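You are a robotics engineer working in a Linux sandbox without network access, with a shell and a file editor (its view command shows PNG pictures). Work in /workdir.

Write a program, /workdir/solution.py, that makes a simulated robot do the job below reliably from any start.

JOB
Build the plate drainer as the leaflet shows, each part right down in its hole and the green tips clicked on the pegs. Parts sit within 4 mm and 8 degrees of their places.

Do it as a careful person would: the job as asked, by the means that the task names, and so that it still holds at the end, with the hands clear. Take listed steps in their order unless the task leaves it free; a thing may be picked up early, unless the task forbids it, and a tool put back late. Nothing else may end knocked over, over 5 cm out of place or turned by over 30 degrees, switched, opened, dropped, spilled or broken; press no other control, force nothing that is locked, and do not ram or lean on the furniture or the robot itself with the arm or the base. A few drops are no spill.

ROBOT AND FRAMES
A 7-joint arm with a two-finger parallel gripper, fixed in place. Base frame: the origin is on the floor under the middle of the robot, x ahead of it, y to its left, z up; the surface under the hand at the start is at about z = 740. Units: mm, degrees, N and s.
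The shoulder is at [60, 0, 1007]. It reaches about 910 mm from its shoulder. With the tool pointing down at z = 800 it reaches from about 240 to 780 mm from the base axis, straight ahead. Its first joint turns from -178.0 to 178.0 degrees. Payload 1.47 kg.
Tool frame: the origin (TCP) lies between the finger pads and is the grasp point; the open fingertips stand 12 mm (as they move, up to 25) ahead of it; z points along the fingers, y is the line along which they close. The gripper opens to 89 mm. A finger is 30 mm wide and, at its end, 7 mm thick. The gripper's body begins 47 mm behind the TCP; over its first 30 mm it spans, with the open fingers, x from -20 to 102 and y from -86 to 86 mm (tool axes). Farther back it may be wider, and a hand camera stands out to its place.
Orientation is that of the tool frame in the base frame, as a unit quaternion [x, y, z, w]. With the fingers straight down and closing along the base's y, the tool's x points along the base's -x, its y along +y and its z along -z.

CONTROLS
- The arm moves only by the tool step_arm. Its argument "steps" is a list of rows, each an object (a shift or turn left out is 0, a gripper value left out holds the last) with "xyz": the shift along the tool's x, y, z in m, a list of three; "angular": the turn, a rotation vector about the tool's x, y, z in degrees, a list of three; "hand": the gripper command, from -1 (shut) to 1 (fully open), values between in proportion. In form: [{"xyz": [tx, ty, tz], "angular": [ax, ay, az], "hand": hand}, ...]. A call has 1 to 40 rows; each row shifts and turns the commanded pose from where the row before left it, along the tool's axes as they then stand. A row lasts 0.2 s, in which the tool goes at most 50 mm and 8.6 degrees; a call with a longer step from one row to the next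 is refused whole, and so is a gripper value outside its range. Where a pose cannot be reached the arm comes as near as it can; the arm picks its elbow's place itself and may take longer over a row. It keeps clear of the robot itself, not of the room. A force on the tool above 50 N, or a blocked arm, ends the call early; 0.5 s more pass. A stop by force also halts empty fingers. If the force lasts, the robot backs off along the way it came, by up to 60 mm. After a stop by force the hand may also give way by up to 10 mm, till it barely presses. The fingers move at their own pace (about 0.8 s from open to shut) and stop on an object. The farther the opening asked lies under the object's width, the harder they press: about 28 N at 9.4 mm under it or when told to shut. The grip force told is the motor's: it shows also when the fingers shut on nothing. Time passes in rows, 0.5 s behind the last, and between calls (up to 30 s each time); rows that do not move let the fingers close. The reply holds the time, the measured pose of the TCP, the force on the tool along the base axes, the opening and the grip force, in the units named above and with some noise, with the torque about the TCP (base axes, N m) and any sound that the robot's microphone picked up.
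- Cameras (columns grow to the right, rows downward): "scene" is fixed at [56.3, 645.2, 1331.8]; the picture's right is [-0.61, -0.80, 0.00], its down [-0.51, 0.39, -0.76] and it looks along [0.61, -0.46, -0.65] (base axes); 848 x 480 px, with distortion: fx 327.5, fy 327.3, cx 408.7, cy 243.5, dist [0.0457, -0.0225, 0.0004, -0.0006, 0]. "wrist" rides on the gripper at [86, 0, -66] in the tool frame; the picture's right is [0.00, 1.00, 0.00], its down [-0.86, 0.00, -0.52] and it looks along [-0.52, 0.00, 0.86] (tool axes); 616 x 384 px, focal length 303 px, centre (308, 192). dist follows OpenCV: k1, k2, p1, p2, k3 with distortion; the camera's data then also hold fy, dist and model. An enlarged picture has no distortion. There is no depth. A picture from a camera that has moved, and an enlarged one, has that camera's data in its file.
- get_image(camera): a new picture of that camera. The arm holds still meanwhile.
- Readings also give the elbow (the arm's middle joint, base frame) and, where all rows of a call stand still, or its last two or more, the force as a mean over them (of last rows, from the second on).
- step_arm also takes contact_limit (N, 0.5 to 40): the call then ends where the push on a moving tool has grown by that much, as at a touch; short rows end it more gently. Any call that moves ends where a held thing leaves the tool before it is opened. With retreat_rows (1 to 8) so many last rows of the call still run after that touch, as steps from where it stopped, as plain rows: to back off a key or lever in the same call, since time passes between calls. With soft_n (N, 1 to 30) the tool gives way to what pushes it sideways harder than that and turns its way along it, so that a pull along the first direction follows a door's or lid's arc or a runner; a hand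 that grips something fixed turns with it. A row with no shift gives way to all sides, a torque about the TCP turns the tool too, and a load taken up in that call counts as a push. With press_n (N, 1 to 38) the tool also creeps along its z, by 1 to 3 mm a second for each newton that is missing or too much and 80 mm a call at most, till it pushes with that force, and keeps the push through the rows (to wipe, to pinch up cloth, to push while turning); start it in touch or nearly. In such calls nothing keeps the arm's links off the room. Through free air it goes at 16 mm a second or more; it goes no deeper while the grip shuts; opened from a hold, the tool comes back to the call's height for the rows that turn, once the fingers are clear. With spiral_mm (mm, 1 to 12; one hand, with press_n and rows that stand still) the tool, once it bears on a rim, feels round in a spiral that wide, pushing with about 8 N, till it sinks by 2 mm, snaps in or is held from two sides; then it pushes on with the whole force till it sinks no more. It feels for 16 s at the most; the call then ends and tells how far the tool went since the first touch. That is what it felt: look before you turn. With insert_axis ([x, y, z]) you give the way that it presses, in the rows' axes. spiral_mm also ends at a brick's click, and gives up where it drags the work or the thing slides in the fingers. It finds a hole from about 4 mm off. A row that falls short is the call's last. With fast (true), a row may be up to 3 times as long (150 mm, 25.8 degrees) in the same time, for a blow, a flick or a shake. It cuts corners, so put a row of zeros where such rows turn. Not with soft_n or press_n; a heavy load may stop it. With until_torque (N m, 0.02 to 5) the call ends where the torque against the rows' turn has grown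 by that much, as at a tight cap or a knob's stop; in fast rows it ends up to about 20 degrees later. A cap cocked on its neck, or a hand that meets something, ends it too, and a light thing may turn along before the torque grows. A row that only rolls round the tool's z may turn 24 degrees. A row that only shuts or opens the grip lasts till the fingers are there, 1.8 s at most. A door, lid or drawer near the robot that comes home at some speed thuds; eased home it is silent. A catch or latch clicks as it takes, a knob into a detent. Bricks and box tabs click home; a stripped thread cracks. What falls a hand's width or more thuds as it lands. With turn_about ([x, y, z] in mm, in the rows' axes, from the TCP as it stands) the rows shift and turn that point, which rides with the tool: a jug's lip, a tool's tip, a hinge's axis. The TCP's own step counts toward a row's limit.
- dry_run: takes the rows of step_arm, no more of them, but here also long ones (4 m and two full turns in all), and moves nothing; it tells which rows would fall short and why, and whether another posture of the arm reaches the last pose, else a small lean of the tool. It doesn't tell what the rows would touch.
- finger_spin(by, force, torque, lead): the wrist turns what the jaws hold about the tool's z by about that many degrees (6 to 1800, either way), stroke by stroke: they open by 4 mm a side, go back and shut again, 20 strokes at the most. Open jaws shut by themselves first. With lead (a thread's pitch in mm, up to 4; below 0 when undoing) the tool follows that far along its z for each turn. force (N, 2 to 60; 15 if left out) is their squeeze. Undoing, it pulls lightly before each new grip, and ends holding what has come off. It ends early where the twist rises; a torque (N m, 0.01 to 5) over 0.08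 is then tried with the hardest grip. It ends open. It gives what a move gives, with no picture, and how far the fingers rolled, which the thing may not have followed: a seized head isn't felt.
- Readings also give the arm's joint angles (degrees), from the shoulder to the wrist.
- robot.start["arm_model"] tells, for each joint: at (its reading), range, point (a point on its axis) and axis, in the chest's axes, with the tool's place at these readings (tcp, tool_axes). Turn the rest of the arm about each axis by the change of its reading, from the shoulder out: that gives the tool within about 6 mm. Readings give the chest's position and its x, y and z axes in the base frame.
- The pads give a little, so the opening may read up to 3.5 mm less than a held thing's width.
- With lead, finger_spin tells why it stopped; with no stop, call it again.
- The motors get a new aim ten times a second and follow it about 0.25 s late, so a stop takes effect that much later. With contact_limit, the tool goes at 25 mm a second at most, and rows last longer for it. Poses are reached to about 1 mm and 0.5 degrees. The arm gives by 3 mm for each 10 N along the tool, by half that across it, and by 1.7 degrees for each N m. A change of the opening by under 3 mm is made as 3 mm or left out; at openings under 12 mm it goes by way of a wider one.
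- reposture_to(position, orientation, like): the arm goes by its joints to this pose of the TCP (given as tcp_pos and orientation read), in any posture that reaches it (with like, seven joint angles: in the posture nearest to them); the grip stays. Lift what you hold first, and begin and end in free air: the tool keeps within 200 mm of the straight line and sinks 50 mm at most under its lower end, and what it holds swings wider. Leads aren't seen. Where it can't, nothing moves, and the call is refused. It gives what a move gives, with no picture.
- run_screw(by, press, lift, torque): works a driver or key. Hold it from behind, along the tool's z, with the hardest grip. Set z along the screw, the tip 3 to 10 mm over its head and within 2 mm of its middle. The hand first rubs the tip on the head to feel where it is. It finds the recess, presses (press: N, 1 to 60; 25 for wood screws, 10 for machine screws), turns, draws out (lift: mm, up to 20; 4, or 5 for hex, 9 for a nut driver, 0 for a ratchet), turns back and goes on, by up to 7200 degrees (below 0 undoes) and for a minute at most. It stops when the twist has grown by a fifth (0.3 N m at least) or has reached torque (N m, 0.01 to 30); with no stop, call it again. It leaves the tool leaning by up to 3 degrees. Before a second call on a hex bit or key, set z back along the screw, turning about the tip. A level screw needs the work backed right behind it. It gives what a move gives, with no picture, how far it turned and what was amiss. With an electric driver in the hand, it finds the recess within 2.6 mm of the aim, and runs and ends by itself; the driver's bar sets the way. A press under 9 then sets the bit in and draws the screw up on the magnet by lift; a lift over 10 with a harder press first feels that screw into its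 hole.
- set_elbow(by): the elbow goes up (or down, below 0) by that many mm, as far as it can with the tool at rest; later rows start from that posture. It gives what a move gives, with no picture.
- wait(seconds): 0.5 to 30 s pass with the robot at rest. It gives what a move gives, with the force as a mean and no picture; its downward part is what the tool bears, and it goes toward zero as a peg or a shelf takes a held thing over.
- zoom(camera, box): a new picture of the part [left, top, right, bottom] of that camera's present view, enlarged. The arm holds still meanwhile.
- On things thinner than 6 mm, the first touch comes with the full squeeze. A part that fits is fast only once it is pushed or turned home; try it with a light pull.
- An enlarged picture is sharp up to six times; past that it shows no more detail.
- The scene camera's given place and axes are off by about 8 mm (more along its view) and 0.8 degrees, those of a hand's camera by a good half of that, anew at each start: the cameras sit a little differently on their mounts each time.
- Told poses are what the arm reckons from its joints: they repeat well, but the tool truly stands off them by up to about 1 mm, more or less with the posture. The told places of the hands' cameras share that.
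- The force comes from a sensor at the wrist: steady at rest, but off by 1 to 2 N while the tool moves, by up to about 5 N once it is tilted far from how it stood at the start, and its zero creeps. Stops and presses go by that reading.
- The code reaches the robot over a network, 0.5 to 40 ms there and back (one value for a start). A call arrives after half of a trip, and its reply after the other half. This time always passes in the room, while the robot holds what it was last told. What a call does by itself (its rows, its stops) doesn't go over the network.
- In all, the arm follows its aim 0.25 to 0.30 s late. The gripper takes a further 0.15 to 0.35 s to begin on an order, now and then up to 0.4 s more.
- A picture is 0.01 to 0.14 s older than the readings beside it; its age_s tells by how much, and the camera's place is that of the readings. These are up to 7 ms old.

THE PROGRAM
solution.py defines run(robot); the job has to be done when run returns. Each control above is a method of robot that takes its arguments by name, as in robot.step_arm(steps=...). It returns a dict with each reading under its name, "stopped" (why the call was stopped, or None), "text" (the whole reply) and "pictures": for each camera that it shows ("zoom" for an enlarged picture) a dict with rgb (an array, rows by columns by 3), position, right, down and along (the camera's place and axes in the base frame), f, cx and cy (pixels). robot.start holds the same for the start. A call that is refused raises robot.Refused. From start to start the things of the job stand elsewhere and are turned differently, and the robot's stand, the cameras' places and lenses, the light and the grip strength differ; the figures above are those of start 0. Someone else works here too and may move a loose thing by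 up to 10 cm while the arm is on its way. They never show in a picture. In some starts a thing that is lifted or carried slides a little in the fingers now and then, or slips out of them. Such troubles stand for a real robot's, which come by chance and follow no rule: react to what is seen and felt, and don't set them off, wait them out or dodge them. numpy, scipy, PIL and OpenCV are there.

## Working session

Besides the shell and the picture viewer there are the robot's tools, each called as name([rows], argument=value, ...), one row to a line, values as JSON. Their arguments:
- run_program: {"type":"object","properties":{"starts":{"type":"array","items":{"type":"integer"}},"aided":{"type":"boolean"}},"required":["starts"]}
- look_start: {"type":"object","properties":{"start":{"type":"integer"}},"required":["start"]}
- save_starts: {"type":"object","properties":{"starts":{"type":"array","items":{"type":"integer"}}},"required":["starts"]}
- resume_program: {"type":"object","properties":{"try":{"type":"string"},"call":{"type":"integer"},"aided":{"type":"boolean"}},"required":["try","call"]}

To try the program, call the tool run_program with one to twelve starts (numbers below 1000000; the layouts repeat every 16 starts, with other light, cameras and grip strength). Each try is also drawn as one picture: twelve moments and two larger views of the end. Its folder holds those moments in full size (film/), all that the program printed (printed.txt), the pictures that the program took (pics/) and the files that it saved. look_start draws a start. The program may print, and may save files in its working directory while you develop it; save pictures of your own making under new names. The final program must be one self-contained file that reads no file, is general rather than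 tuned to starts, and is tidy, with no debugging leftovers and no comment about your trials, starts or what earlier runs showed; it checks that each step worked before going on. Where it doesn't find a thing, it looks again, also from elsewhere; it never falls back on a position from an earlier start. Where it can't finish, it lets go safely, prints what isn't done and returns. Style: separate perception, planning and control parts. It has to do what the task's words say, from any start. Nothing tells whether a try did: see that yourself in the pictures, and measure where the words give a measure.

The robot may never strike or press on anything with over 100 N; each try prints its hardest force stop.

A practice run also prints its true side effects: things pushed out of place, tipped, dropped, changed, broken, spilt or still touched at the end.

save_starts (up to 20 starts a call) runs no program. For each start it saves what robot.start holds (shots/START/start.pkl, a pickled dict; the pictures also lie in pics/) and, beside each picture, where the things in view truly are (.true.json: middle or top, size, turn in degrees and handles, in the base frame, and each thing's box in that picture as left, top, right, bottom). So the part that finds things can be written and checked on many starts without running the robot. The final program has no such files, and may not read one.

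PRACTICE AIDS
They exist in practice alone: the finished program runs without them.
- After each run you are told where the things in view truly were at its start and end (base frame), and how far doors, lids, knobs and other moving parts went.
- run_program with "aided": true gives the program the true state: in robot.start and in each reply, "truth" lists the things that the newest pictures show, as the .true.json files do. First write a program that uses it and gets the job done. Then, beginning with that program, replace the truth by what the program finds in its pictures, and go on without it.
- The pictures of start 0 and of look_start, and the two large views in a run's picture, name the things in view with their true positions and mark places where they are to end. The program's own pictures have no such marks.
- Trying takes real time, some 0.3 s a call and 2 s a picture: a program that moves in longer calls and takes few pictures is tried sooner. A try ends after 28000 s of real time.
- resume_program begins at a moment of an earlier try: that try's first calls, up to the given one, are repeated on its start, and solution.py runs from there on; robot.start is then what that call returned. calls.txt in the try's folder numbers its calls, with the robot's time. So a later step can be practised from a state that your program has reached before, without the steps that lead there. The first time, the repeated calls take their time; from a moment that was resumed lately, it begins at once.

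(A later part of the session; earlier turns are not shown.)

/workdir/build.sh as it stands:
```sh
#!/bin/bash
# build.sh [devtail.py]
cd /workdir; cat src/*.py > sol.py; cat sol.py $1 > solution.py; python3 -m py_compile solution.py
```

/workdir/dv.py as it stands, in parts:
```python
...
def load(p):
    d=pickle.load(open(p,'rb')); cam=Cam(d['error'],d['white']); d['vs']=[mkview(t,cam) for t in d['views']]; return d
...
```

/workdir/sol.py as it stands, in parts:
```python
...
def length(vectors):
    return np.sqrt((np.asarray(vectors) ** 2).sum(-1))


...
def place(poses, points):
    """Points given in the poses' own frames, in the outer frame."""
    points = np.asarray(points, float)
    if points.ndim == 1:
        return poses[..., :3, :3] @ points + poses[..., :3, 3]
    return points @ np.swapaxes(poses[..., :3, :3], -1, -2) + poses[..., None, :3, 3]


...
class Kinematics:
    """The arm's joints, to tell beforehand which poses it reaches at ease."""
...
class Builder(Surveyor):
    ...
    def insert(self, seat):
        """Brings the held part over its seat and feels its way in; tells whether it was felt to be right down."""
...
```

```bash
cd /workdir && sed -n '392,428p' runs/040_start147/calls.txt | cut -c1-200; ls runs/040_start147 | head -30; cat mkdev.py | head -60
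```

```text
392 553.8 s zoom
393 558.6 s step_arm
394 558.6 s zoom
395 567.0 s step_arm
396 569.9 s step_arm
397 569.9 s zoom
398 571.8 s step_arm
399 573.9 s step_arm
400 575.8 s step_arm
401 577.2 s step_arm
402 578.5 s step_arm
403 580.1 s step_arm
404 580.8 s step_arm
405 583.9 s step_arm
406 583.9 s get_image
407 587.1 s step_arm
408 587.1 s get_image
409 591.6 s step_arm
410 591.6 s get_image
411 596.0 s step_arm
412 596.0 s get_image
413 598.3 s step_arm
414 598.3 s get_image
415 604.8 s step_arm
416 604.8 s zoom
417 609.3 s step_arm
418 609.3 s zoom
419 618.5 s step_arm
420 620.9 s step_arm
421 620.9 s zoom
422 622.8 s step_arm
423 624.9 s step_arm
424 626.8 s step_arm
425 628.1 s step_arm
426 630.9 s step_arm
427 631.6 s step_arm
428 634.6 s step_arm
calls.txt
film
film.png
log.txt
o001_peg1_pick.pkl
o001_peg1_pick0.jpg
o002_peg1_seat.pkl
o002_peg1_seat0.jpg
o002_peg1_seat1.jpg
o003_peg1_check.pkl
o003_peg1_check0.jpg
o004_peg2_pick.pkl
o004_peg2_pick0.jpg
o005_peg2_seat.pkl
o005_peg2_seat0.jpg
o005_peg2_seat1.jpg
o006_peg2_check.pkl
o006_peg2_check0.jpg
o007_peg3_pick.pkl
o007_peg3_pick0.jpg
o008_peg3_seat.pkl
o008_peg3_seat0.jpg
o008_peg3_seat1.jpg
o009_peg3_check.pkl
o009_peg3_check0.jpg
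o010_peg4_pick.pkl
o010_peg4_pick0.jpg
o011_peg4_seat.pkl
o011_peg4_seat0.jpg
o011_peg4_seat1.jpg
"""mkdev.py [resume=run:seat[:lost]] [drops=all|hoop,peg..] [seed=N] [upto=seatname] [extra=file] -> solution.py for practice"""
import sys,base64,os,pickle
o=dict(a.split('=') for a in sys.argv[1:])
os.system('./build.sh dev_tail.py')
s='\nOPT=%r\n'%o
if 'resume' in o:
    run,seat,*lost=o['resume'].split(':')
    b=open(f'runs/{run}/state_{seat}.pkl','rb').read(); print('call',pickle.loads(b)['call'])
    s+='import base64\nST=pickle.loads(base64.b64decode(%r))\n'%base64.b64encode(b)+'''
_init2=Builder.__init__
def _rinit(s,robot):
    st=dict(ST['start']); st.update(robot.set_elbow(by=0.1) if 'tcp_pos' not in robot.start else robot.start); st['pictures']=robot.get_image(camera='wrist')['pictures']; st['arm_model']=ST['start']['arm_model']; robot.start=st
    _init2(s,robot); R=s.room; KN={k.name:k for k in KIT}
    R.board,R.table_level=ST['board'],ST['level']; R.parts=[Part(KN[n],p) for n,p,_ in ST['parts']]
    R.supports=[Slab(*x) for x in ST['supports']]; R.supports[1]=BoardSlab(R.board); R.fixtures=[Slab(*x) for x in ST['fixtures']]
    old=[f for f in R.fixtures if abs(f.high[0]-57)<.1]
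    if old:
        R.fixtures=[f for f in R.fixtures if f not in old]; ps=np.array([f.pose for f in old]); R.supports.append(Slab(shift((*origin(ps).mean(0)[:2],R.table_level+10))@turn(Z,heading(ps[:,:3,0].mean(0))),(*-RACK_HALF,0),(*RACK_HALF,16)))
    s.camera.error,s.camera.white=ST['error'],ST['white']
    for p,(n,_,name) in zip(R.parts,ST['parts']):
        if name: p.seat=[x for x in s.to_do if x.name==name][0]; p.seat.part=p
    s.survey=lambda:None
    lost=OPT['resume'].split(':')[2:]
    if lost:
        def survey():
            DEV['seat']='lost'; kind=[x for x in s.to_do if x.part is None][0].kind
            p=min([p for p in R.parts if p.kind is kind and p.seat is None],key=lambda p:length((p.middle-origin(s.arm.pose))[:2]) if lost[0]=='near' else length(p.middle-origin(R.board)))
            p.pose=shift((origin(s.arm.pose)-p.middle)*(1,1,0))@p.pose; s.relocate(p)
        s.survey=survey
Builder.__init__=_rinit
'''
s+='''
_fill=Builder.fill
def _fill2(s,seat):
    if DEV.get('done') or seat.part or seat.kind in DEV.setdefault('skip',[]) or (seat.host and not seat.host.part): return
    if OPT.get('keep'):
        try: _fill(s,seat)
        except Trouble as e:
            print('FAILED',seat.name,e); DEV['skip'].append(seat.kind); DEV['done']=len(DEV['skip'])>=int(OPT['keep']); s.withdraw()
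    else: _fill(s,seat)
    if seat.name.replace(' ','')==OPT.get('upto'): DEV['done']=True
Builder.fill=_fill2
'''
if 'drops' in o:
    s+='''
_way=Room.way_out; _follow=Arm.follow; _legs=Room.route
def _way2(s,*a):
    rng=DEV.setdefault('rng',np.random.default_rng(int(OPT.get('seed',0))+int(abs(s.board[0,3])*1000))); name=DEV['seat']
    if name not in DEV.setdefault('dropped',[]) and (OPT['drops']=='all' or any(name.replace(' ','').startswith(k) for k in OPT['drops'].split(','))):
        DEV['dropped'].append(name)
        if rng.random()<float(OPT.get('p',1)): DEV['arm']='early' if rng.random()<float(OPT.get('early',.65)) else 'any'
    return _way(s,*a)
def _legs2(s,*a):
    legs=_legs(s,*a)
    how=DEV.pop('arm',None) if legs else None
    if how: DEV['left']=int(DEV['rng'].integers(0,min(sum(map(len,legs)),5 if how=='early' else 99)))
    return legs
def _follow2(s,poses,**k):
    if 'left' not in DEV: return _follow(s,poses,**k)
    n=DEV.pop('left')
```

```bash
cd /workdir && cat dev_tail.py | head -120; ls runs/040_start147 | grep -i pot; python3 - <<'P'
import pickle
t=pickle.load(open('runs/040_start147/trace.pkl','rb'))
print(type(t),len(t)); print(t[0] if not isinstance(t,dict) else list(t)[:5])
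P
```

```text
import pickle,time,traceback
from PIL import Image
np.set_printoptions(precision=2,suppress=True,linewidth=170)
DEV=dict(seat='survey',n=0,depth=0,B=None,trace=[],save=True)
class Rec:
    def __init__(s,robot): s.r=robot; s.start=robot.start; s.Refused=robot.Refused; s.n=0
    def __getattr__(s,n):
        def f(**k):
            r=getattr(s.r,n)(**k); s.n+=1; DEV['call']=s.n
            if r.get('truth') is not None and r.get('pictures'):
                T=r['truth']; T=T.get('things',T) if isinstance(T,dict) else T; DEV['truths']=DEV.get('truths',[])[-2:]+[T]
            if 'tcp_pos' in r:
                extra=[l for l in r['text'].split('\n') if l.split(':')[0] not in('stops so far','t','tcp_pos','orientation','wrist_force','mean force','torque','width','gripper_force','joint angles','elbow','chest position','chest axes',"joints allow a turn about the tool's z of")]
                DEV['trace'].append((s.n,DEV['seat'],k,{a:b for a,b in r.items() if a not in('pictures','truth')}))
                if extra or r['stopped']: print('   #%d'%s.n,r['t'],extra,r['tcp_pos'],r['wrist_force'],r['width'])
            return r
        return f
def _draw(view,items):
    im=cv2.resize(view.rgb.astype(np.uint8),None,fx=2,fy=2,interpolation=cv2.INTER_CUBIC)
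    for kind,pose,col in items:
        _,px,n,w=view.expect(kind.outline,pose)
        for p in px[w>0]: cv2.circle(im,(int(round(2*p[0]+.5)),int(round(2*p[1]+.5))),1,col,-1)
    return im
def _save(tag,views,items):
    DEV['n']+=1
    for i,v in enumerate(views):
        Image.fromarray(_draw(v,items)).save('o%03d_%s_%s%d.jpg'%(DEV['n'],DEV['seat'].replace(' ',''),tag,i),quality=85)
    B=DEV['B']
    pickle.dump(dict(views=[(v.rgb.astype(np.uint8),v.told,v.focal,v.centre,v.opening) for v in views],items=[(k.name,p) for k,p,c in items],tool=B.arm.pose,error=B.camera.error,white=B.camera.white,board=B.room.board,prior=DEV.get('prior'),truths=DEV.get('truths')),open('o%03d_%s_%s.pkl'%(DEV['n'],DEV['seat'].replace(' ',''),tag),'wb'))
def _wrap(cls,name,before=None,after=None):
    f=getattr(cls,name)
    def g(s,*a,**k):
        st=before(s,*a,**k) if before else None
        try: r=f(s,*a,**k)
        except Trouble as e:
            print('   !',name,repr(e)); raise
        if after: after(s,r,st,*a,**k)
        return r
    setattr(cls,name,g)
NAMES={'cutlery pot':'pot','pot drain insert':'insert','peg tip':'tip','glass peg':'peg','tall plate hoop':'tall hoop','low saucer hoop':'low hoop'}
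def _true(kind,pose):
    c=[x for T in DEV.get('truths',[])[-1:] for x in T if NAMES.get(x['name'])==kind.name]
    if not c: return ''
    m=place(pose,kind.middle); x=min(c,key=lambda x:length(x['centre']-m))
    return 'ERR %s tilt %d/%d'%((m-x['centre']).round().astype(int),angle_between(axis_z(pose),Z),x['tilt'])
def _inb(p): return place(inverse(DEV['B'].room.board),p)
_refine=refine
def refine(kind,views,*a,**k):
    f=_refine(kind,views,*a,**k); DEV['last']=(f,views); return f
def _seat(s,seat): DEV['seat']=seat.name; print('==',seat.name,'t',s.arm.reply['t'],'#',DEV.get('call'))
_wrap(Builder,'fill',_seat)
def _surveyed(s,r,st):
    print('board',origin(s.room.board),round(heading(s.room.board[:3,0]),2),'cam',origin(s.camera.error),turn_of(s.camera.error),{k.name:s.missing(k) for k in KIT if s.missing(k)})
    print([(p.kind.name[:3],*_inb(p.middle).round().astype(int).tolist(),round(angle_between(axis_z(p.pose),Z))) for p in s.room.parts if not p.in_holder])
_wrap(Builder,'survey',None,_surveyed)
_wrap(Planner,'plan',lambda s,*a:time.process_time(),lambda s,r,st,*a:print('  plan %.1f lean %.0f twist %.0f grasp %d stop %s cpu %.1f'%(r.cost,angle_between(axis_z(r.tool),-Z),s.room.kinematics.twist(r.tool),s.part.kind.grasps.index(r.grasp),None if r.stopover is None else _inb(place(r.stopover,s.part.kind.middle)).round(),time.process_time()-st) if r.grasp else '  no plan'))
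_confirm=Builder.confirm
def _conf(s,part):
    p0=part.pose
    try: return _confirm(s,part)
    finally:
        f,views=DEV['last']; DEV['prior']=p0; _save('pick',views,[(f.kind,f.pose,(255,0,0))])
        print('  confirm q %.2f moved'%f.quality,place(f.pose,f.kind.middle)-place(p0,f.kind.middle),'tilt %.1f'%angle_between(axis_z(f.pose),Z))
Builder.confirm=_conf
def _inhand(s,r,st,views,*a):
    d=s.in_tool@inverse(st); DEV['hand']=r; DEV['prior']=s.arm.pose@st
    if r.quality<.7 or length(origin(s.in_tool)-origin(st))>8: _save('hand',views[:1],[(r.kind,r.pose,(255,0,0))])
    print('  inhand q %.2f foot'%r.quality,origin(s.in_tool)-origin(st),'rot',turn_of(d),'w',s.arm.opening)
_wrap(Builder,'look_in_hand',lambda s,*a:s.in_tool,_inhand)
def _mouth(s,r,st,seat,views):
    f=DEV['bearer']; DEV['mouth']=r; h=DEV['hand']
    print('  mouth q %.2f'%f.quality,origin(r)-origin(st),'tilt %.1f'%angle_between(axis_z(f.pose),Z))
    _save('seat',views,[(h.kind,h.pose,(255,0,0)),(f.kind,f.pose,(0,0,255))])
_wrap(Builder,'look_at_mouth',lambda s,seat,v:s.mouth_of(seat),_mouth)
_wrap(Builder,'fit_bearer',lambda s,*a:DEV.update(quiet=1),lambda s,r,*a:DEV.update(bearer=r,quiet=0))
def _pressed(s,r,st,force,*a,**k):
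    B=DEV['B']
    if force>1.6 and B.held and 'mouth' in DEV:
        feet=lambda T:place(inverse(DEV['mouth'])@T@B.in_tool,B.held.kind.feet)
        f0,f1=feet(st[0]),feet(s.pose); ref=np.abs(B.held.kind.feet)*np.sign(f0)*(1,0,0)
        print('  press %g #%d from'%(force,DEV['call']),(f0-ref).round(1).tolist(),'to',(f1-ref).round(1).tolist(),'F',s.reply['wrist_force'],'dt %.1f'%(s.reply['t']-st[1]))
_wrap(Arm,'press',lambda s,*a,**k:(s.pose,s.reply['t']),_pressed)
_wrap(Builder,'relocate',lambda s,p:print('  relocate',p.kind.name,_inb(p.middle).round()),lambda s,r,st,p:print('  ->',s.room.parts[-1].kind.name,_inb(s.room.parts[-1].middle).round(),round(angle_between(axis_z(s.room.parts[-1].pose),Z)),'missing',s.missing(p.kind),_true(s.room.parts[-1].kind,s.room.parts[-1].pose)))
_wrap(Builder,'take',None,lambda s,r,st,*a:r or print('  take: no room'))
_wrap(Builder,'try_travel',None,lambda s,r,st,g:r or print('  NOWAY',_inb(origin(g)).round())); _wrap(Builder,'track_board',lambda s,v:s.room.board,lambda s,r,st,v:r and print('  BOARD moved',origin(inverse(st)@s.room.board),turn_of(inverse(st)@s.room.board)[2])); _wrap(Builder,'check_hold'); _wrap(Arm,'reposture',lambda s,*a:s.reply['joint angles'],lambda s,r,st,*a:print('  reposture',st[:3],'->',s.reply['joint angles'][:3]))
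_wrap(Builder,'follow_route',None,lambda s,r,st,g:r or print('  SHORT',origin(inverse(g)@s.arm.pose).round(),turn_of(inverse(g)@s.arm.pose).round(),s.arm.reply['joint angles']))
_wrap(Builder,'click_with_fingertips',None,lambda s,r,st,*a:print('  fingertips',r))
_fis=fit_in_seat
def fit_in_seat(kind,views,home,*a):
    f=_fis(kind,views,home,*a)
    if DEV.get('quiet'): return f
    DEV['prior']=home; a[-1] and _save('check',views,[(kind,f.pose,(255,0,0))])
    print('  check q %.2f off'%f.quality,place(inverse(home)@f.pose,kind.middle)-kind.middle,'tilt %.1f'%angle_between(axis_z(f.pose),Z)); return f
_wrap(Builder,'hunt',lambda s,k,n:print('  hunt',k.name,_inb(n).round()))
def _fl(fits): return [(round(float(f.quality),2),*_inb(place(f.pose,f.kind.middle)).round().astype(int).tolist(),round(angle_between(axis_z(f.pose),Z)),'' if DEV['B'].is_new(f,0) else 'X') for f in fits[:3]]
_wrap(Builder,'look_from_round',None,lambda s,r,*a,**k:DEV.update(views=r))
_fw=fit_wires
def fit_wires(kind,views,*a,**k):
    f=_fw(kind,views,*a,**k); DEV['last']=(f[0],views); return f
def _askew(s,r,st,kind,views,centre,radius):
    out=[]
    for f in r:
        if all(length(place(f.pose,kind.middle)-place(o.pose,kind.middle))>15 for o in out): out.append(f)
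    print('    strays',len(views),_fl(out)); DEV['prior']=(centre,radius,[(p.kind.name,p.pose) for p in s.room.parts],kind.name)
    _save('hunt',views,[(f.kind,f.pose,(255,0,0)) for f in [f for f in r if s.is_new(f,0.45)][:1]])
_wrap(Builder,'spot_strays',None,_askew)
def _insp(s,r,st,p,*a):
    DEV['prior']=(st,0,[(q.kind.name,q.pose) for q in s.room.parts if q is not p],p.kind.name)
    print('  inspect %.2f'%r,_inb(p.middle).round(),axis_z(inverse(s.room.board)@p.pose),_true(p.kind,p.pose)); _save('inspect',DEV['views'],[(p.kind,p.pose,(255,0,0))])
_wrap(Builder,'inspect',lambda s,p,*a:p.pose,_insp)
_init=Builder.__init__
def _binit(s,robot): _init(s,robot); DEV['B']=s
Builder.__init__=_binit
_run=run
def _dump(s,seat):
    R=s.room
    pickle.dump(dict(board=R.board,level=R.table_level,parts=[(p.kind.name,p.pose,p.seat and p.seat.name) for p in R.parts],supports=[(x.pose,x.low,x.high) for x in R.supports],fixtures=[(x.pose,x.low,x.high) for x in R.fixtures],error=s.camera.error,white=s.camera.white,call=DEV.get('call'),start={k:v for k,v in s.start.items() if k!='pictures'}),open('state_%s.pkl'%seat.name.replace(' ',''),'wb'))
_wrap(Builder,'fill',_dump)
o055_pot_inspect.pkl
o055_pot_inspect0.jpg
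o055_pot_inspect1.jpg
o056_pot_pick.pkl
o056_pot_pick0.jpg
o057_pot_hunt.pkl
o057_pot_hunt0.jpg
o057_pot_hunt1.jpg
o057_pot_hunt2.jpg
o058_pot_inspect.pkl
o058_pot_inspect0.jpg
o058_pot_inspect1.jpg
o059_pot_pick.pkl
o059_pot_pick0.jpg
o060_pot_hunt.pkl
o060_pot_hunt0.jpg
o060_pot_hunt1.jpg
o060_pot_hunt2.jpg
o061_pot_hunt.pkl
o061_pot_hunt0.jpg
o061_pot_hunt1.jpg
o061_pot_hunt2.jpg
o062_pot_inspect.pkl
o062_pot_inspect0.jpg
o062_pot_inspect1.jpg
o063_pot_hunt.pkl
o063_pot_hunt0.jpg
o063_pot_hunt1.jpg
o063_pot_hunt2.jpg
o064_pot_inspect.pkl
o064_pot_inspect0.jpg
o064_pot_inspect1.jpg
o065_pot_hunt.pkl
o065_pot_hunt0.jpg
o065_pot_hunt1.jpg
o065_pot_hunt2.jpg
o066_pot_inspect.pkl
o066_pot_inspect0.jpg
o066_pot_inspect1.jpg
o067_pot_hunt.pkl
o067_pot_hunt0.jpg
o067_pot_hunt1.jpg
o067_pot_hunt2.jpg
o068_pot_inspect.pkl
o068_pot_inspect0.jpg
o068_pot_inspect1.jpg
o069_pot_hunt.pkl
o069_pot_hunt0.jpg
o069_pot_hunt1.jpg
o069_pot_hunt2.jpg
o070_pot_inspect.pkl
o070_pot_inspect0.jpg
o070_pot_inspect1.jpg
o071_pot_hunt.pkl
o071_pot_hunt0.jpg
o071_pot_hunt1.jpg
o071_pot_hunt2.jpg
o072_pot_inspect.pkl
o072_pot_inspect0.jpg
o072_pot_inspect1.jpg
o073_pot_hunt.pkl
o073_pot_hunt0.jpg
o073_pot_hunt1.jpg
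o073_pot_hunt2.jpg
o074_pot_inspect.pkl
o074_pot_inspect0.jpg
o074_pot_inspect1.jpg
o075_pot_hunt.pkl
o075_pot_hunt0.jpg
o075_pot_hunt1.jpg
o075_pot_hunt2.jpg
o076_pot_inspect.pkl
o076_pot_inspect0.jpg
o076_pot_inspect1.jpg
o077_pot_hunt.pkl
o077_pot_hunt0.jpg
o077_pot_hunt1.jpg
o077_pot_hunt2.jpg
o078_pot_inspect.pkl
o078_pot_inspect0.jpg
o078_pot_inspect1.jpg
state_pot.pkl
<class 'list'> 411
(1, 'survey', {'steps': [{'hand': -0.7297297297297297}]}, {'stopped': None, 'text': "t: 1.8\ntcp_pos: [406.8, 91.5, 1030.2]\norientation: [0.0, 1.0, 0.001, 0.001]\nwrist_force: [0.0, 0.1, -0.2]\nmean force: [0.01, 0.0, -0.03]\ntorque: [-0.01, 0.0, 0.0]\nwidth: 12.5\ngripper_force: 0.1\njoint angles: [73.8, -36.9, -45.5, 128.0, -25.7, 80.6, -140.9]\nelbow: [55.0, -150.9, 1263.1]\njoints allow a turn about the tool's z of: [350.0, -80.0]\nchest position: [-0.1, 0.2, 1007.0]\nchest axes: [[1.0, 0.0, 0.0], [0.0, 1.0, 0.0], [0.0, 0.0, 1.0]]", 't': 1.8, 'tcp_pos': [406.8, 91.5, 1030.2], 'orientation': [0.0, 1.0, 0.001, 0.001], 'wrist_force': [0.0, 0.1, -0.2], 'mean force': [0.01, 0.0, -0.03], 'torque': [-0.01, 0.0, 0.0], 'width': 12.5, 'gripper_force': 0.1, 'joint angles': [73.8, -36.9, -45.5, 128.0, -25.7, 80.6, -140.9], 'elbow': [55.0, -150.9, 1263.1], "joints allow a turn about the tool's z of": [350.0, -80.0], 'chest position': [-0.1, 0.2, 1007.0], 'chest axes': [[1.0, 0.0, 0.0], [0.0, 1.0, 0.0], [0.0, 0.0, 1.0]]})
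```

```bash
cd /workdir && python3 - <<'P'
import pickle,numpy as np
t=pickle.load(open('runs/040_start147/trace.pkl','rb'))
for n,seat,k,r in t:
    if 398<=n<=404 or 422<=n<=427:
        print(n,r['t'],len(k.get('steps',[])),r['tcp_pos'],r['wrist_force'],r['torque'],r['width'],r['gripper_force'],r['stopped'])
P
```

```text
398 571.8 1 [817.2, 210.1, 816.5] [-0.2, 1.1, 0.1] [-0.14, 0.0, -0.07] 81.9 0.1 None
399 573.9 4 [833.2, 222.0, 781.7] [-0.1, 1.0, 0.4] [-0.14, 0.02, -0.07] 81.9 0.0 None
400 575.8 1 [832.9, 222.1, 781.3] [-0.4, 1.0, 0.4] [-0.13, 0.0, -0.07] 57.2 25.7 None
401 577.2 4 [833.0, 222.6, 811.6] [0.0, 0.9, -0.5] [-0.11, 0.03, -0.06] 57.2 26.1 None
402 578.5 2 [833.4, 222.0, 871.4] [0.0, 1.1, -0.5] [-0.15, 0.03, -0.06] 57.2 26.3 None
403 580.1 23 [789.5, 196.6, 871.3] [0.1, 0.7, 0.1] [-0.09, 0.03, -0.04] 0.0 15.5 stopped in row 4: the held thing left the tool; the commanded pose is now the measured one
404 580.8 1 [789.4, 196.8, 871.4] [-0.1, 0.9, 0.3] [-0.13, 0.03, -0.05] 0.0 21.8 None
422 622.8 1 [838.2, 242.5, 816.2] [0.1, 0.7, 0.6] [-0.09, 0.09, -0.06] 81.9 0.1 None
423 624.9 5 [859.8, 244.9, 782.3] [0.4, 1.1, 0.5] [-0.14, 0.1, -0.1] 81.9 0.1 None
424 626.8 1 [860.6, 245.1, 783.0] [0.9, 1.0, 2.4] [-0.12, 0.1, -0.09] 58.0 25.5 None
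425 628.1 4 [860.0, 244.9, 812.1] [0.1, 1.0, -0.3] [-0.12, 0.07, -0.09] 58.0 26.0 None
426 630.9 3 [860.6, 244.7, 902.9] [0.5, 1.0, 0.5] [-0.13, 0.12, -0.08] 0.0 20.1 stopped in row 3: the held thing left the tool; the commanded pose is now the measured one
427 631.6 1 [860.6, 244.7, 902.8] [0.3, 0.9, 0.4] [-0.12, 0.1, -0.07] 0.0 19.6 None
```

View /workdir/runs/040_start147/o061_pot_hunt0.jpg

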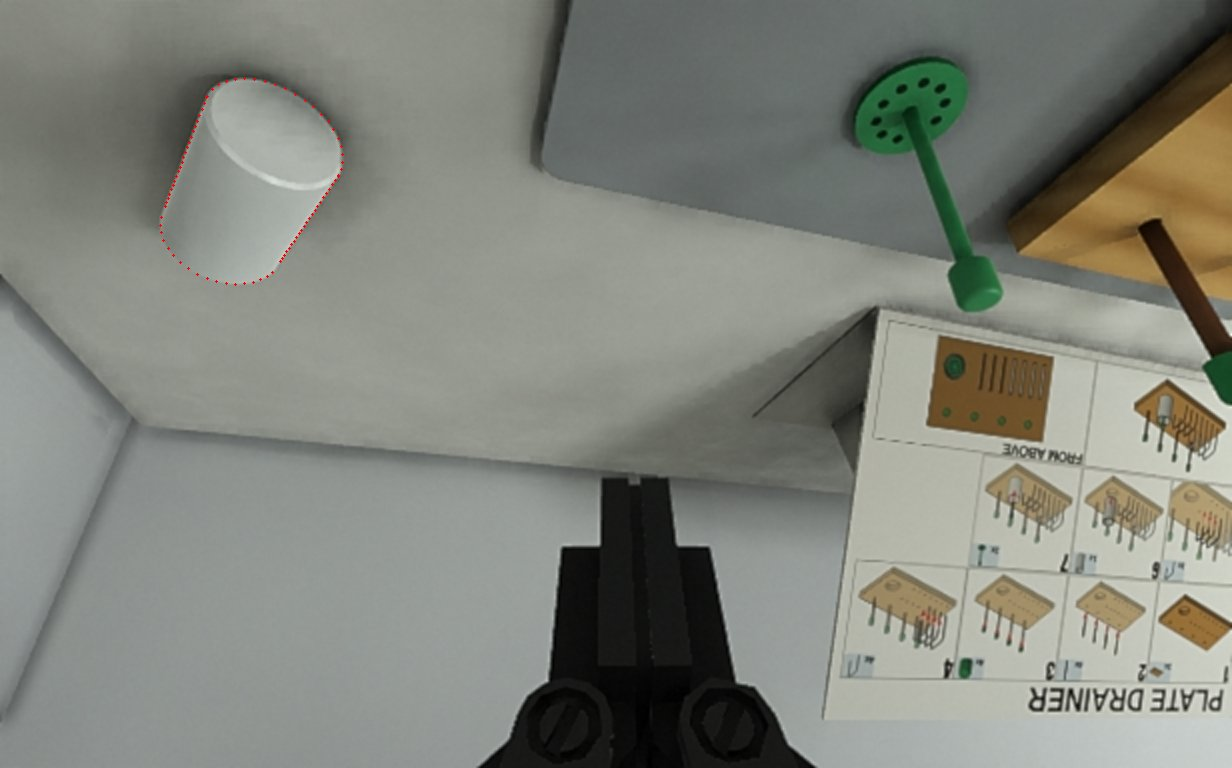

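```bash
cd /workdir && cat dv.py | head -60; cat > tmp/t200.py <<'P'
from dv import *
import pickle
S=pickle.load(open('runs/040_start147/state_pot.pkl','rb'))
print(S['start']['arm_model'])
o=pickle.load(open('runs/040_start147/o078_pot_inspect.pkl','rb'))
p=o['items'][0][1]; print(p.round(2))
K=Kinematics(S['start']); print(K.shoulder)
for h in (0,20,47,75,95): print(h,length(place(p,(0,0,h))-K.shoulder))
P
./build.sh; python3 -c "import sys; sys.path.insert(0,'.'); exec(open('tmp/t200.py').read())"
```

```text
import json,glob,pickle,os,time,sys
import numpy as np,cv2
from PIL import Image
from sol import *
np.set_printoptions(precision=2,suppress=True,linewidth=150)
class Cam:
    def __init__(s,error=None,white=None):
        s.error=np.eye(4) if error is None else error; s.white=np.ones(3,np.float32) if white is None else white
def pic(png):
    j=json.load(open(png[:-4]+'.json')); j=dict(j); j['rgb']=np.array(Image.open(png).convert('RGB')); return j
def mkview(t,cam):
    rgb,told,f,c,op=t
    return View(dict(rgb=rgb,right=told[:3,0],down=told[:3,1],along=told[:3,2],position=told[:3,3],f=f,cx=c[0]+.5,cy=c[1]+.5),cam,op)
def survey(path):
    d=pickle.load(open(path,'rb')); cam=Cam(d['error'],d['white'])
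    return d['board'],cam,[mkview(t,cam) for t in d['views']]
def draw(view,items,scale=2,crop=None,floor=None):
    im=cv2.resize(view.rgb.astype(np.uint8),None,fx=scale,fy=scale,interpolation=cv2.INTER_CUBIC)
    for kind,pose,col in items:
        _,px,n,w=view.expect(kind.outline,pose,floor)
        for p in px[w>0]:
            q=((p+.5)*scale-.5); cv2.circle(im,(int(round(q[0])),int(round(q[1]))),0 if scale<3 else 1,col,-1)
    if crop is not None:
        c=(view.project(crop[0])+.5)*scale; r=crop[1]
        im=cv2.getRectSubPix(im,(2*r,2*r),(float(c[0]),float(c[1])))
    return im
def sheet(ims,cols,out='tmp/m.png'):
    h=max(i.shape[0] for i in ims); w=max(i.shape[1] for i in ims); rows=(len(ims)+cols-1)//cols
    S=np.zeros((rows*h,cols*w,3),np.uint8)
    for k,i in enumerate(ims): S[k//cols*h:k//cols*h+i.shape[0],k%cols*w:k%cols*w+i.shape[1]]=i
    Image.fromarray(S).save(out)
NAMES={'cutlery pot':'pot','pot drain insert':'insert','peg tip':'tip','glass peg':'peg','tall plate hoop':'tall hoop','low saucer hoop':'low hoop'}
def truth(st):
    t=json.load(open(glob.glob(f'shots/{st%16}/pics/*scene.true.json')[0]))
    t=t.get('things',t) if isinstance(t,dict) else t
    return [(NAMES[x['name']],np.array(x['centre']),x['tilt'],x['yaw']) for x in t if x['name'] in NAMES]
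def nearest(st,kind,pose):
    m=place(pose,kind.middle); c=[(length(x[1]-m),m-x[1],x[2]) for x in truth(st) if x[0]==kind.name]
    return min(c,key=lambda a:a[0])[1:] if c else None
def offline(st,path=None,cls=None):
    B,cam,vs=survey(path or f'runs/008_start{st}/survey.pkl')
    S=(cls or Surveyor).__new__(cls or Surveyor); start=pickle.load(open(f'shots/{st%16}/start.pkl','rb'))
    S.kinematics=Kinematics(start); S.room=Room(S.kinematics,740.); S.room.board=B; S.room.fixtures=[None]
    S.find_board=lambda: vs[:5]
    sets=[vs[5:8],vs[8:11]]
    S.look_from_round=lambda c,d,n: sets.pop(0) if sets else []
    return S,vs
KN={k.name:k for k in KIT}; KN['board']=BOARD
def load(p):
    d=pickle.load(open(p,'rb')); cam=Cam(d['error'],d['white']); d['vs']=[mkview(t,cam) for t in d['views']]; return d
def state(run,seat='peg1'):
    d=pickle.load(open(f'runs/{run}/state_{seat}.pkl','rb')); R=Room(Kinematics(d['start']),d['level']); R.board=d['board']
    R.parts=[Part(KN[n],p) for n,p,s in d['parts']]; R.supports=[Slab(*s) for s in d['supports']]; R.fixtures=[Slab(*s) for s in d['fixtures']]; R.supports[1]=BoardSlab(R.board)
    seats=leaflet_steps(); old=[f for f in R.fixtures if abs(f.high[0]-57)<.1]
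    if old:
        R.fixtures=[f for f in R.fixtures if f not in old]; ps=np.array([f.pose for f in old]); R.supports.append(Slab(shift((*origin(ps).mean(0)[:2],R.table_level+10))@turn(Z,heading(ps[:,:3,0].mean(0))),(*-RACK_HALF,0),(*RACK_HALF,16)))
    for p,(n,_,s) in zip(R.parts,d['parts']):
        if s: p.seat=[x for x in seats if x.name==s][0]; p.seat.part=p
    return R,Cam(d['error'],d['white']),seats,d
def runviews(run,cam,upto,opening=12.2):
{'at': [73.82, -36.88, -45.54, 128.06, -25.72, 80.62, -140.83], 'range': [[-175.0, 175.0], [-116.0, 118.0], [-175.0, 175.0], [-3.0, 181.0], [-175.0, 175.0], [-95.0, 178.0], [-175.0, 175.0]], 'point': [[60.0, 0.0, 0.0], [60.0, 0.0, 0.0], [11.0, -168.9, 234.4], [55.2, -151.1, 256.4], [347.5, 43.1, 269.8], [347.5, 43.1, 269.8], [406.5, 91.1, 172.9]], 'axis': [[0.0, 0.0, 1.0], [-0.9604, 0.2786, 0.0], [-0.1672, -0.5764, 0.7999], [-0.5136, 0.7435, 0.4283], [0.7657, 0.6224, -0.1622], [-0.6307, 0.776, 0.0002], [0.0006, 0.0007, -1.0]], 'slides': [False, False, False, False, False, False, False], 'tcp': [406.6, 91.2, 23.1], 'tool_axes': [[-1.0, 0.0012, -0.0006], [0.0012, 1.0, 0.0007], [0.0006, 0.0007, -1.0]]}
[[ -0.02  -0.3    0.95 916.24]
 [  0.01   0.95   0.3   48.31]
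 [ -1.     0.01  -0.01 771.4 ]
 [  0.     0.     0.     1.  ]]
[  59.9    0.2 1007. ]
0 889.4627148935933
20 908.2500899648378
47 933.6929566585202
75 960.167987355903
95 979.130669869114
```

```bash
cd /workdir && sed -n 1,330p src/30_perception.py
```

```text
# =============================================================================
# Perception
# =============================================================================

POOR_FIT, FAIR_FIT, GOOD_FIT, CLEAR_FIT = 0.3, 0.45, 0.55, 0.7


class View:
    """A picture from the hand camera. The camera tells how it truly sits on its mount."""

    def __init__(self, picture, camera, opening):
        self.rgb = np.asarray(picture["rgb"], np.float32)
        self.told = pose_from([picture[k] for k in ("right", "down", "along")], picture["position"])
        self.focal = picture["f"]
        self.centre = np.array([picture["cx"], picture["cy"]]) - 0.5
        self.camera, self.opening = camera, opening
        self.kept = {}

    @property
    def pose(self):
        return self.told @ self.camera.error

    def keep(self, key, make):
        if key not in self.kept:
            self.kept[key] = make()

    def forget(self):
        self.kept = {}

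    def pixels(self, local):
        return local[..., :2] / np.maximum(local[..., 2:], 1e-3) * self.focal + self.centre

    def project(self, points):
        return self.pixels(place(inverse(self.pose), points))

    def rays(self, pixels):
        local = np.concatenate([(pixels - self.centre) / self.focal, np.ones(pixels.shape[:-1] + (1,))], -1)
        return local @ self.pose[:3, :3].T

    def on_level(self, pixels, level):
        rays, eye = self.rays(pixels), origin(self.pose)
        return eye + rays * ((level - eye[2]) / np.minimum(rays[..., 2:], -1e-3))

    def sample(self, image, pixels):
        """Nearest values of a picture-sized array."""
        columns = np.clip(pixels[..., 0] + 0.5, 0, image.shape[1] - 1).astype(int)
        rows = np.clip(pixels[..., 1] + 0.5, 0, image.shape[0] - 1).astype(int)
        return image[rows, columns]

    def clear(self):
        """Where the picture shows something other than the fingers."""
        def make():
            mask = np.zeros(self.rgb.shape[:2], np.uint8)
            mask[3:-3, 3:-3] = 1
            for low, high in finger_boxes(self.opening)[:8]:
                corners = lattice(*zip(low - 0.8, high + 0.8))
                pixels = self.pixels(place(inverse(CAMERA_IN_TOOL @ self.camera.error), corners))
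                cv2.fillConvexPoly(mask, cv2.convexHull(np.clip(pixels, -9999, 9999).astype(np.int32)), 0)
            return mask > 0
        return self.keep("clear", make)

    def without(self, balls):
        """The same picture, but blind where it shows these balls."""
        view, mask = copy(self), self.clear().astype(np.uint8)
        local = place(inverse(self.pose), balls[:, :3])
        for pixel, radius, depth in zip(self.pixels(local), balls[:, 3] + 2.5, local[:, 2]):
            if depth > 40:
                cv2.circle(mask, (round(pixel[0]), round(pixel[1])), round(radius * self.focal / depth), 0, -1)
        view.kept = {**self.kept, "clear": mask > 0}
        return view

    def shows(self, points):
        return self.sample(self.clear(), self.project(points))

    def colour(self, name):
        """How much each pixel is of that colour, from 0 to 1."""
        def make():
            return colour_share(cv2.GaussianBlur(self.rgb, (0, 0), 0.8) / self.camera.white, name)
        return self.keep(name, make)

    def slopes(self):
        return self.keep("slopes", lambda: slopes_of(cv2.GaussianBlur(self.rgb, (0, 0), 1.0)))

    def wires(self, finish):
        """How much each pixel stands out as part of something as thin as wire, from 0 to 1. The values
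        are complex, with twice the angle of the wire's normal."""
        def make():
            middle = self.on_level(self.centre - (0, 0.1 * len(self.rgb)), TABLE_GUESS + 40)
            width = WIRE * self.focal / length(middle - origin(self.pose))
            rgb = cv2.GaussianBlur(self.rgb, (0, 0), max(0.6, width / 10))
            disc = cv2.getStructuringElement(cv2.MORPH_ELLIPSE, (2 * int(0.85 * width) + 1,) * 2)
            high, low = (cv2.morphologyEx(rgb, way, disc) for way in (cv2.MORPH_CLOSE, cv2.MORPH_OPEN))
            contrast = ((high - rgb) / 1.5 if finish == "black" else high - low).max(-1) / (high.mean(-1) + 40)
            share = cv2.GaussianBlur(np.clip((contrast - 0.05) / 0.15, 0, 1), (0, 0), width / 4)
            across, down = slopes_of(rgb)
            real, imaginary, power = (cv2.GaussianBlur(part.sum(-1), (0, 0), width / 2) for part in
                                      (across ** 2 - down ** 2, 2 * across * down, across ** 2 + down ** 2))
            return share * (real + 1j * imaginary) / (power + 1e-3)
        return self.keep(finish, make)

    def faintest(self):
        """The least slope that stands out from the grain."""
        return self.keep("faintest", lambda: 0.5 + 2.0 * np.percentile(length(self.slopes()[0][::4, ::4]), 40))

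    def evidence(self, colour, blur):
        """Edge directions as complex numbers, spread over blur pixels.

        Those of a colour point out of it; else their angle is doubled and so has no sign.
        """
        blur = 2 ** (round(2 * np.log2(max(blur, 1.0))) / 2)

        def make():
            if colour:
                across, down = slopes_of(cv2.GaussianBlur(self.colour(colour), (0, 0), blur))
                field = -(across + 1j * down) * 2.8 * blur
            else:
                across, down = self.slopes()
                power = (across ** 2 + down ** 2).sum(-1) + (1.5 * self.faintest()) ** 2
                parts = [cv2.GaussianBlur(part.sum(-1) / power, (0, 0), blur)
                         for part in (across ** 2 - down ** 2, 2 * across * down)]
                field = (parts[0] + 1j * parts[1]) * max(1.0, blur / 2)
            return (field / np.maximum(1, abs(field))).astype(np.complex64)
        return self.keep((colour, blur), make)

    def expect(self, outline, poses, floor=None):
        """Where an outline shows: points in the camera's frame, pixels, normals and weights."""
        to_camera = inverse(self.pose) @ poses
        points, normals, weights = outline.seen_from(origin(inverse(to_camera)))
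        local = place(to_camera, points)
        pixels = self.pixels(local)
        normals = unit(normals @ np.swapaxes(to_camera[..., :2, :3], -1, -2))
        weights = weights * self.sample(self.clear(), pixels)
        if floor is not None:
            weights = weights * (local @ self.pose[2, :3] + self.pose[2, 3] > floor)
        return local, pixels, normals, weights


def slopes_of(image):
    return cv2.Sobel(image, cv2.CV_32F, 1, 0) / 8, cv2.Sobel(image, cv2.CV_32F, 0, 1) / 8


def colour_share(rgb, name):
    red, green, blue = np.moveaxis(rgb, -1, 0)
    if name == "green":
        share = ((green - np.maximum(red, blue)) / (green + 10) - 0.10) / 0.12
    elif name == "brown":
        share = np.minimum(((red - blue) / (red + 20) - 0.17) / 0.06,
                           ((red - green) / (abs(red - blue) + 3) - 0.45) / 0.08)
    else:
        share = np.minimum((red - blue) / (red + 20) - 0.25, (red - green) / (red + 20) - 0.03) / 0.06
    return np.clip(share, 0, 1).astype(np.float32)


def white_of(views):
    """The colour cast, from the greyish pixels."""
    rgb = np.vstack([view.rgb[::4, ::4].reshape(-1, 3) for view in views])
    grey = rgb[(rgb.min(1) > 50) & (rgb.max(1) < 245) & (rgb.min(1) > 0.75 * rgb.max(1))]
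    return np.median(grey / grey.mean(1, keepdims=True), axis=0) if len(grey) else np.ones(3, np.float32)


# ---- the board, and the camera's seat on its mount

def wood_centres(picture, level):
    """Where the patches of wood in any camera's picture lie at that level, the largest first."""
    wood = colour_share(np.asarray(picture["rgb"], np.float32), "wood") > 0.5
    _, _, stats, centres = cv2.connectedComponentsWithStats(
        cv2.morphologyEx(wood.astype(np.uint8), cv2.MORPH_OPEN, np.ones((5, 5))))
    found = []
    for index in 1 + np.argsort(-stats[1:, cv2.CC_STAT_AREA])[:3]:
        right, down = (centres[index] - (picture["cx"], picture["cy"])) / picture["f"]
        ray = np.array([right, down, 1.0]) @ np.array([picture[k] for k in ("right", "down", "along")])
        if ray[2] < -0.2 and stats[index, cv2.CC_STAT_AREA] > 400:
            found.append(picture["position"] + ray * (level - picture["position"][2]) / ray[2])
    return found


def hole_spots(view, level):
    """Middles of the small dark spots in wood, in pixels."""
    size = 2 * int(10 * view.focal / (origin(view.pose)[2] - level)) + 1
    red, wood = view.rgb[..., 0], view.colour("wood")
    around = cv2.morphologyEx(cv2.GaussianBlur(red, (0, 0), 1.0), cv2.MORPH_CLOSE, np.ones((size, size)))
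    dark = 1 - red / (around + 1)
    count, labels, stats, _ = cv2.connectedComponentsWithStats((dark > 0.35).astype(np.uint8))
    spots = []
    for index in range(1, count):
        left, top, width, height, area = stats[index]
        if (area < 8 or max(width, height) > min(size, 2.5 * min(width, height)) or min(left, top) < 6
                or left + width > red.shape[1] - 6 or top + height > red.shape[0] - 6):
            continue
        window = np.s_[top - 5:top + height + 5, left - 5:left + width + 5]
        spot = cv2.dilate((labels[window] == index).astype(np.uint8), np.ones((5, 5)))
        ring = cv2.dilate(spot, np.ones((5, 5))) > spot
        if wood[window][ring].mean() > 0.9 and dark[window][ring].max() < 0.25:
            moments = cv2.moments(np.clip((dark[window] - 0.1) / 0.4, 0, 1) * spot)
            spots.append((left - 5 + moments["m10"] / moments["m00"], top - 5 + moments["m01"] / moments["m00"]))
    return np.array(spots).reshape(-1, 2)


def recognise_board(view, level):
    """The board's rough pose from its pattern of holes, with the spots seen and the holes that
    they are; or None."""
    spots = hole_spots(view, level)
    if len(spots) < 12:
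        return None
    points = view.on_level(spots, level)
    steps = points[:, None] - points
    gaps = length(steps) + 1e6 * np.eye(len(points))
    pitch = np.median(gaps.min(1))
    if abs(pitch - 30) > 8:
        return None
    eye = origin(view.pose)
    points = eye + (points - eye) * 30 / pitch
    rows = np.degrees(np.angle(np.exp(2j * np.radians(heading(steps[abs(gaps - pitch) < 3]))).sum())) / 2
    poses = np.concatenate([shift((points[:, None] - place(facing, HOLES)).reshape(-1, 3)) @ facing
                            for facing in turn(Z, [rows - 90, rows + 90])])
    misses = length(place(poses, HOLES)[:, :, None] - points)
    best = np.minimum(misses.min(-1), 7).sum(1).argmin()
    found = misses[best].min(-1) < 7
    if found.sum() < 13 or found[-4:].sum() < 2:
        return None
    return poses[best], spots[misses[best].argmin(-1)[found]], HOLES[found]


def calibrate(sightings, board, camera):
    """Fits the camera's seat and the board's pose to the holes seen; returns the board's pose."""
    # The unknowns: the camera's error, the board's, and that of the arm's reckoning in each view.
    spreads = np.array([(5, 5, 8, 0.7, 0.7, 0.7), (50, 50, 50, 0.02, 0.02, 10)]
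                       + [(0.5, 0.5, 0.5, 0.08, 0.08, 0.08)] * len(sightings))

    def motions(values):
        values = values.reshape(-1, 6) * spreads
        return shift(values[:, :3]) @ turn(values[:, 3:])

    def misses(values):
        error, board_error, *view_errors = motions(values)
        found = [view.pixels(place(inverse(view.told @ error @ slack) @ board @ board_error, holes)) - spots
                 for (view, spots, holes), slack in zip(sightings, view_errors)]
        return np.r_[np.concatenate(found).ravel() / 0.2, values]

    solution = least_squares(misses, np.zeros(spreads.size), loss="soft_l1", f_scale=3.0)
    if np.median(abs(solution.fun)) > 3:
        raise Trouble("the pictures of the board do not agree")
    camera.error, board_error = motions(solution.x)[:2]
    return board @ board_error


# ---- fitting outlines to pictures

class Fit:
    """A fitted pose; quality is the share of the outline that lies on edges."""

    def __init__(self, kind, pose, quality, views):
        self.kind, self.pose, self.quality, self.views = kind, pose, quality, views


def agreement(kind, views, poses, blur, floor=None):
    """How well each of many poses fits the pictures, to within about blur mm."""
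    scores = []
    for some in np.array_split(poses, 1 + len(poses) // 2000):
        total, seen = 0.0, kind.rough.weight.sum() / 3
        for view in views:
            local, pixels, normals, weights = view.expect(kind.rough, some, floor)
            if weights.any():
                scale = view.focal / np.median(local[..., 2][weights > 0])
                facing = (normals[..., 0] - 1j * normals[..., 1]) ** (1 if kind.colour else 2)
                found = view.sample(view.evidence(kind.colour, blur * scale), pixels)
                total = total + (weights * (found * facing).real).sum(-1)
                seen = seen + weights.sum(-1)
        scores.append(np.broadcast_to(total / seen, len(some)))
    return np.concatenate(scores)


def match_edges(kind, view, pose, reach, floor):
    """Looks for an edge across each sample of the outline.

    Returns the samples, the normals of the planes of sight through the edges found (both in
    the base frame), the samples' weights, whether an edge was found, and mm to a pixel.
    """
    local, pixels, normals, weights = view.expect(kind.outline, pose, floor)
    local, pixels, normals, weights = (values[weights > 0] for values in (local, pixels, normals, weights))
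    if len(local) < 8:
        return None
    scale = np.median(local[:, 2]) / view.focal
    width = max(reach / scale, 1.5)
    count = int(2 * width) + 6
    offsets = np.arange(-count, count + 1) / 2
    grid = (pixels[:, None] + offsets[:, None] * normals[:, None]).astype(np.float32)

    def profile(image):
        return cv2.remap(image, grid, None, cv2.INTER_LINEAR, borderMode=cv2.BORDER_REPLICATE)

    across, down = map(profile, view.slopes())
    a, b = normals[:, 0, None, None], normals[:, 1, None, None]
    slope, aslant = across * a + down * b, length(down * a - across * b)
    strength = length(slope)
    merit = np.sqrt(strength) * (strength > np.maximum(view.faintest(), 1.5 * aslant))
    if kind.colour == "green":
        share = profile(view.colour("green"))
        change = np.roll(share, 5, 1) - np.roll(share, -5, 1)
        merit = merit * change * (change > 0.25)
    peak = (strength >= np.roll(strength, 1, 1)) & (strength > np.roll(strength, -1, 1))
    merit = merit * peak * (abs(offsets) <= width) * np.exp(-(offsets / width) ** 2)
    rows, best = np.arange(len(local)), np.clip(merit.argmax(1), 1, len(offsets) - 2)
    before, at, after = (strength[rows, best + i] for i in (-1, 0, 1))
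    offset = offsets[best] + 0.25 * (after - before) / np.maximum(2 * at - before - after, 1e-6)
    found = merit.max(1) > 0
    edges = (pixels + (offset * found)[:, None] * normals - view.centre) / view.focal
    planes = unit(np.column_stack([normals, -(normals * edges).sum(1)]))
    return place(view.pose, local), planes @ view.pose[:3, :3].T, weights, found, scale


def colour_support(kind, views, pose, floor):
    """Up to 1 as the pictures show the kind's colour along the part's axis."""
    if not kind.colour:
        return 1.0
    points = place(pose, along(kind.marks, 4.0)[0])
    points = points[points[:, 2] > (floor or 0)]
    shares = np.concatenate([view.sample(view.colour(kind.colour), view.project(points))[view.shows(points)]
                             for view in views])
    return min(1.0, (shares.sum() + 0.5) / (0.5 * len(shares) + 0.5))


def refine(kind, views, pose, spread, frame=None, prior=None, floor=None, reaches=(3.0, 2.0, 1.2, 0.8)):
    """Draws a pose onto the edges. It may leave the prior by about spread: three shifts and
    three turns in the given frame (if none, level axes through the part's middle)."""
    prior = pose if prior is None else prior
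    frame = shift(place(prior, kind.middle)) if frame is None else frame
    stiffness = 1 / np.array(spread, float) ** 2
    for reach in reaches:
```

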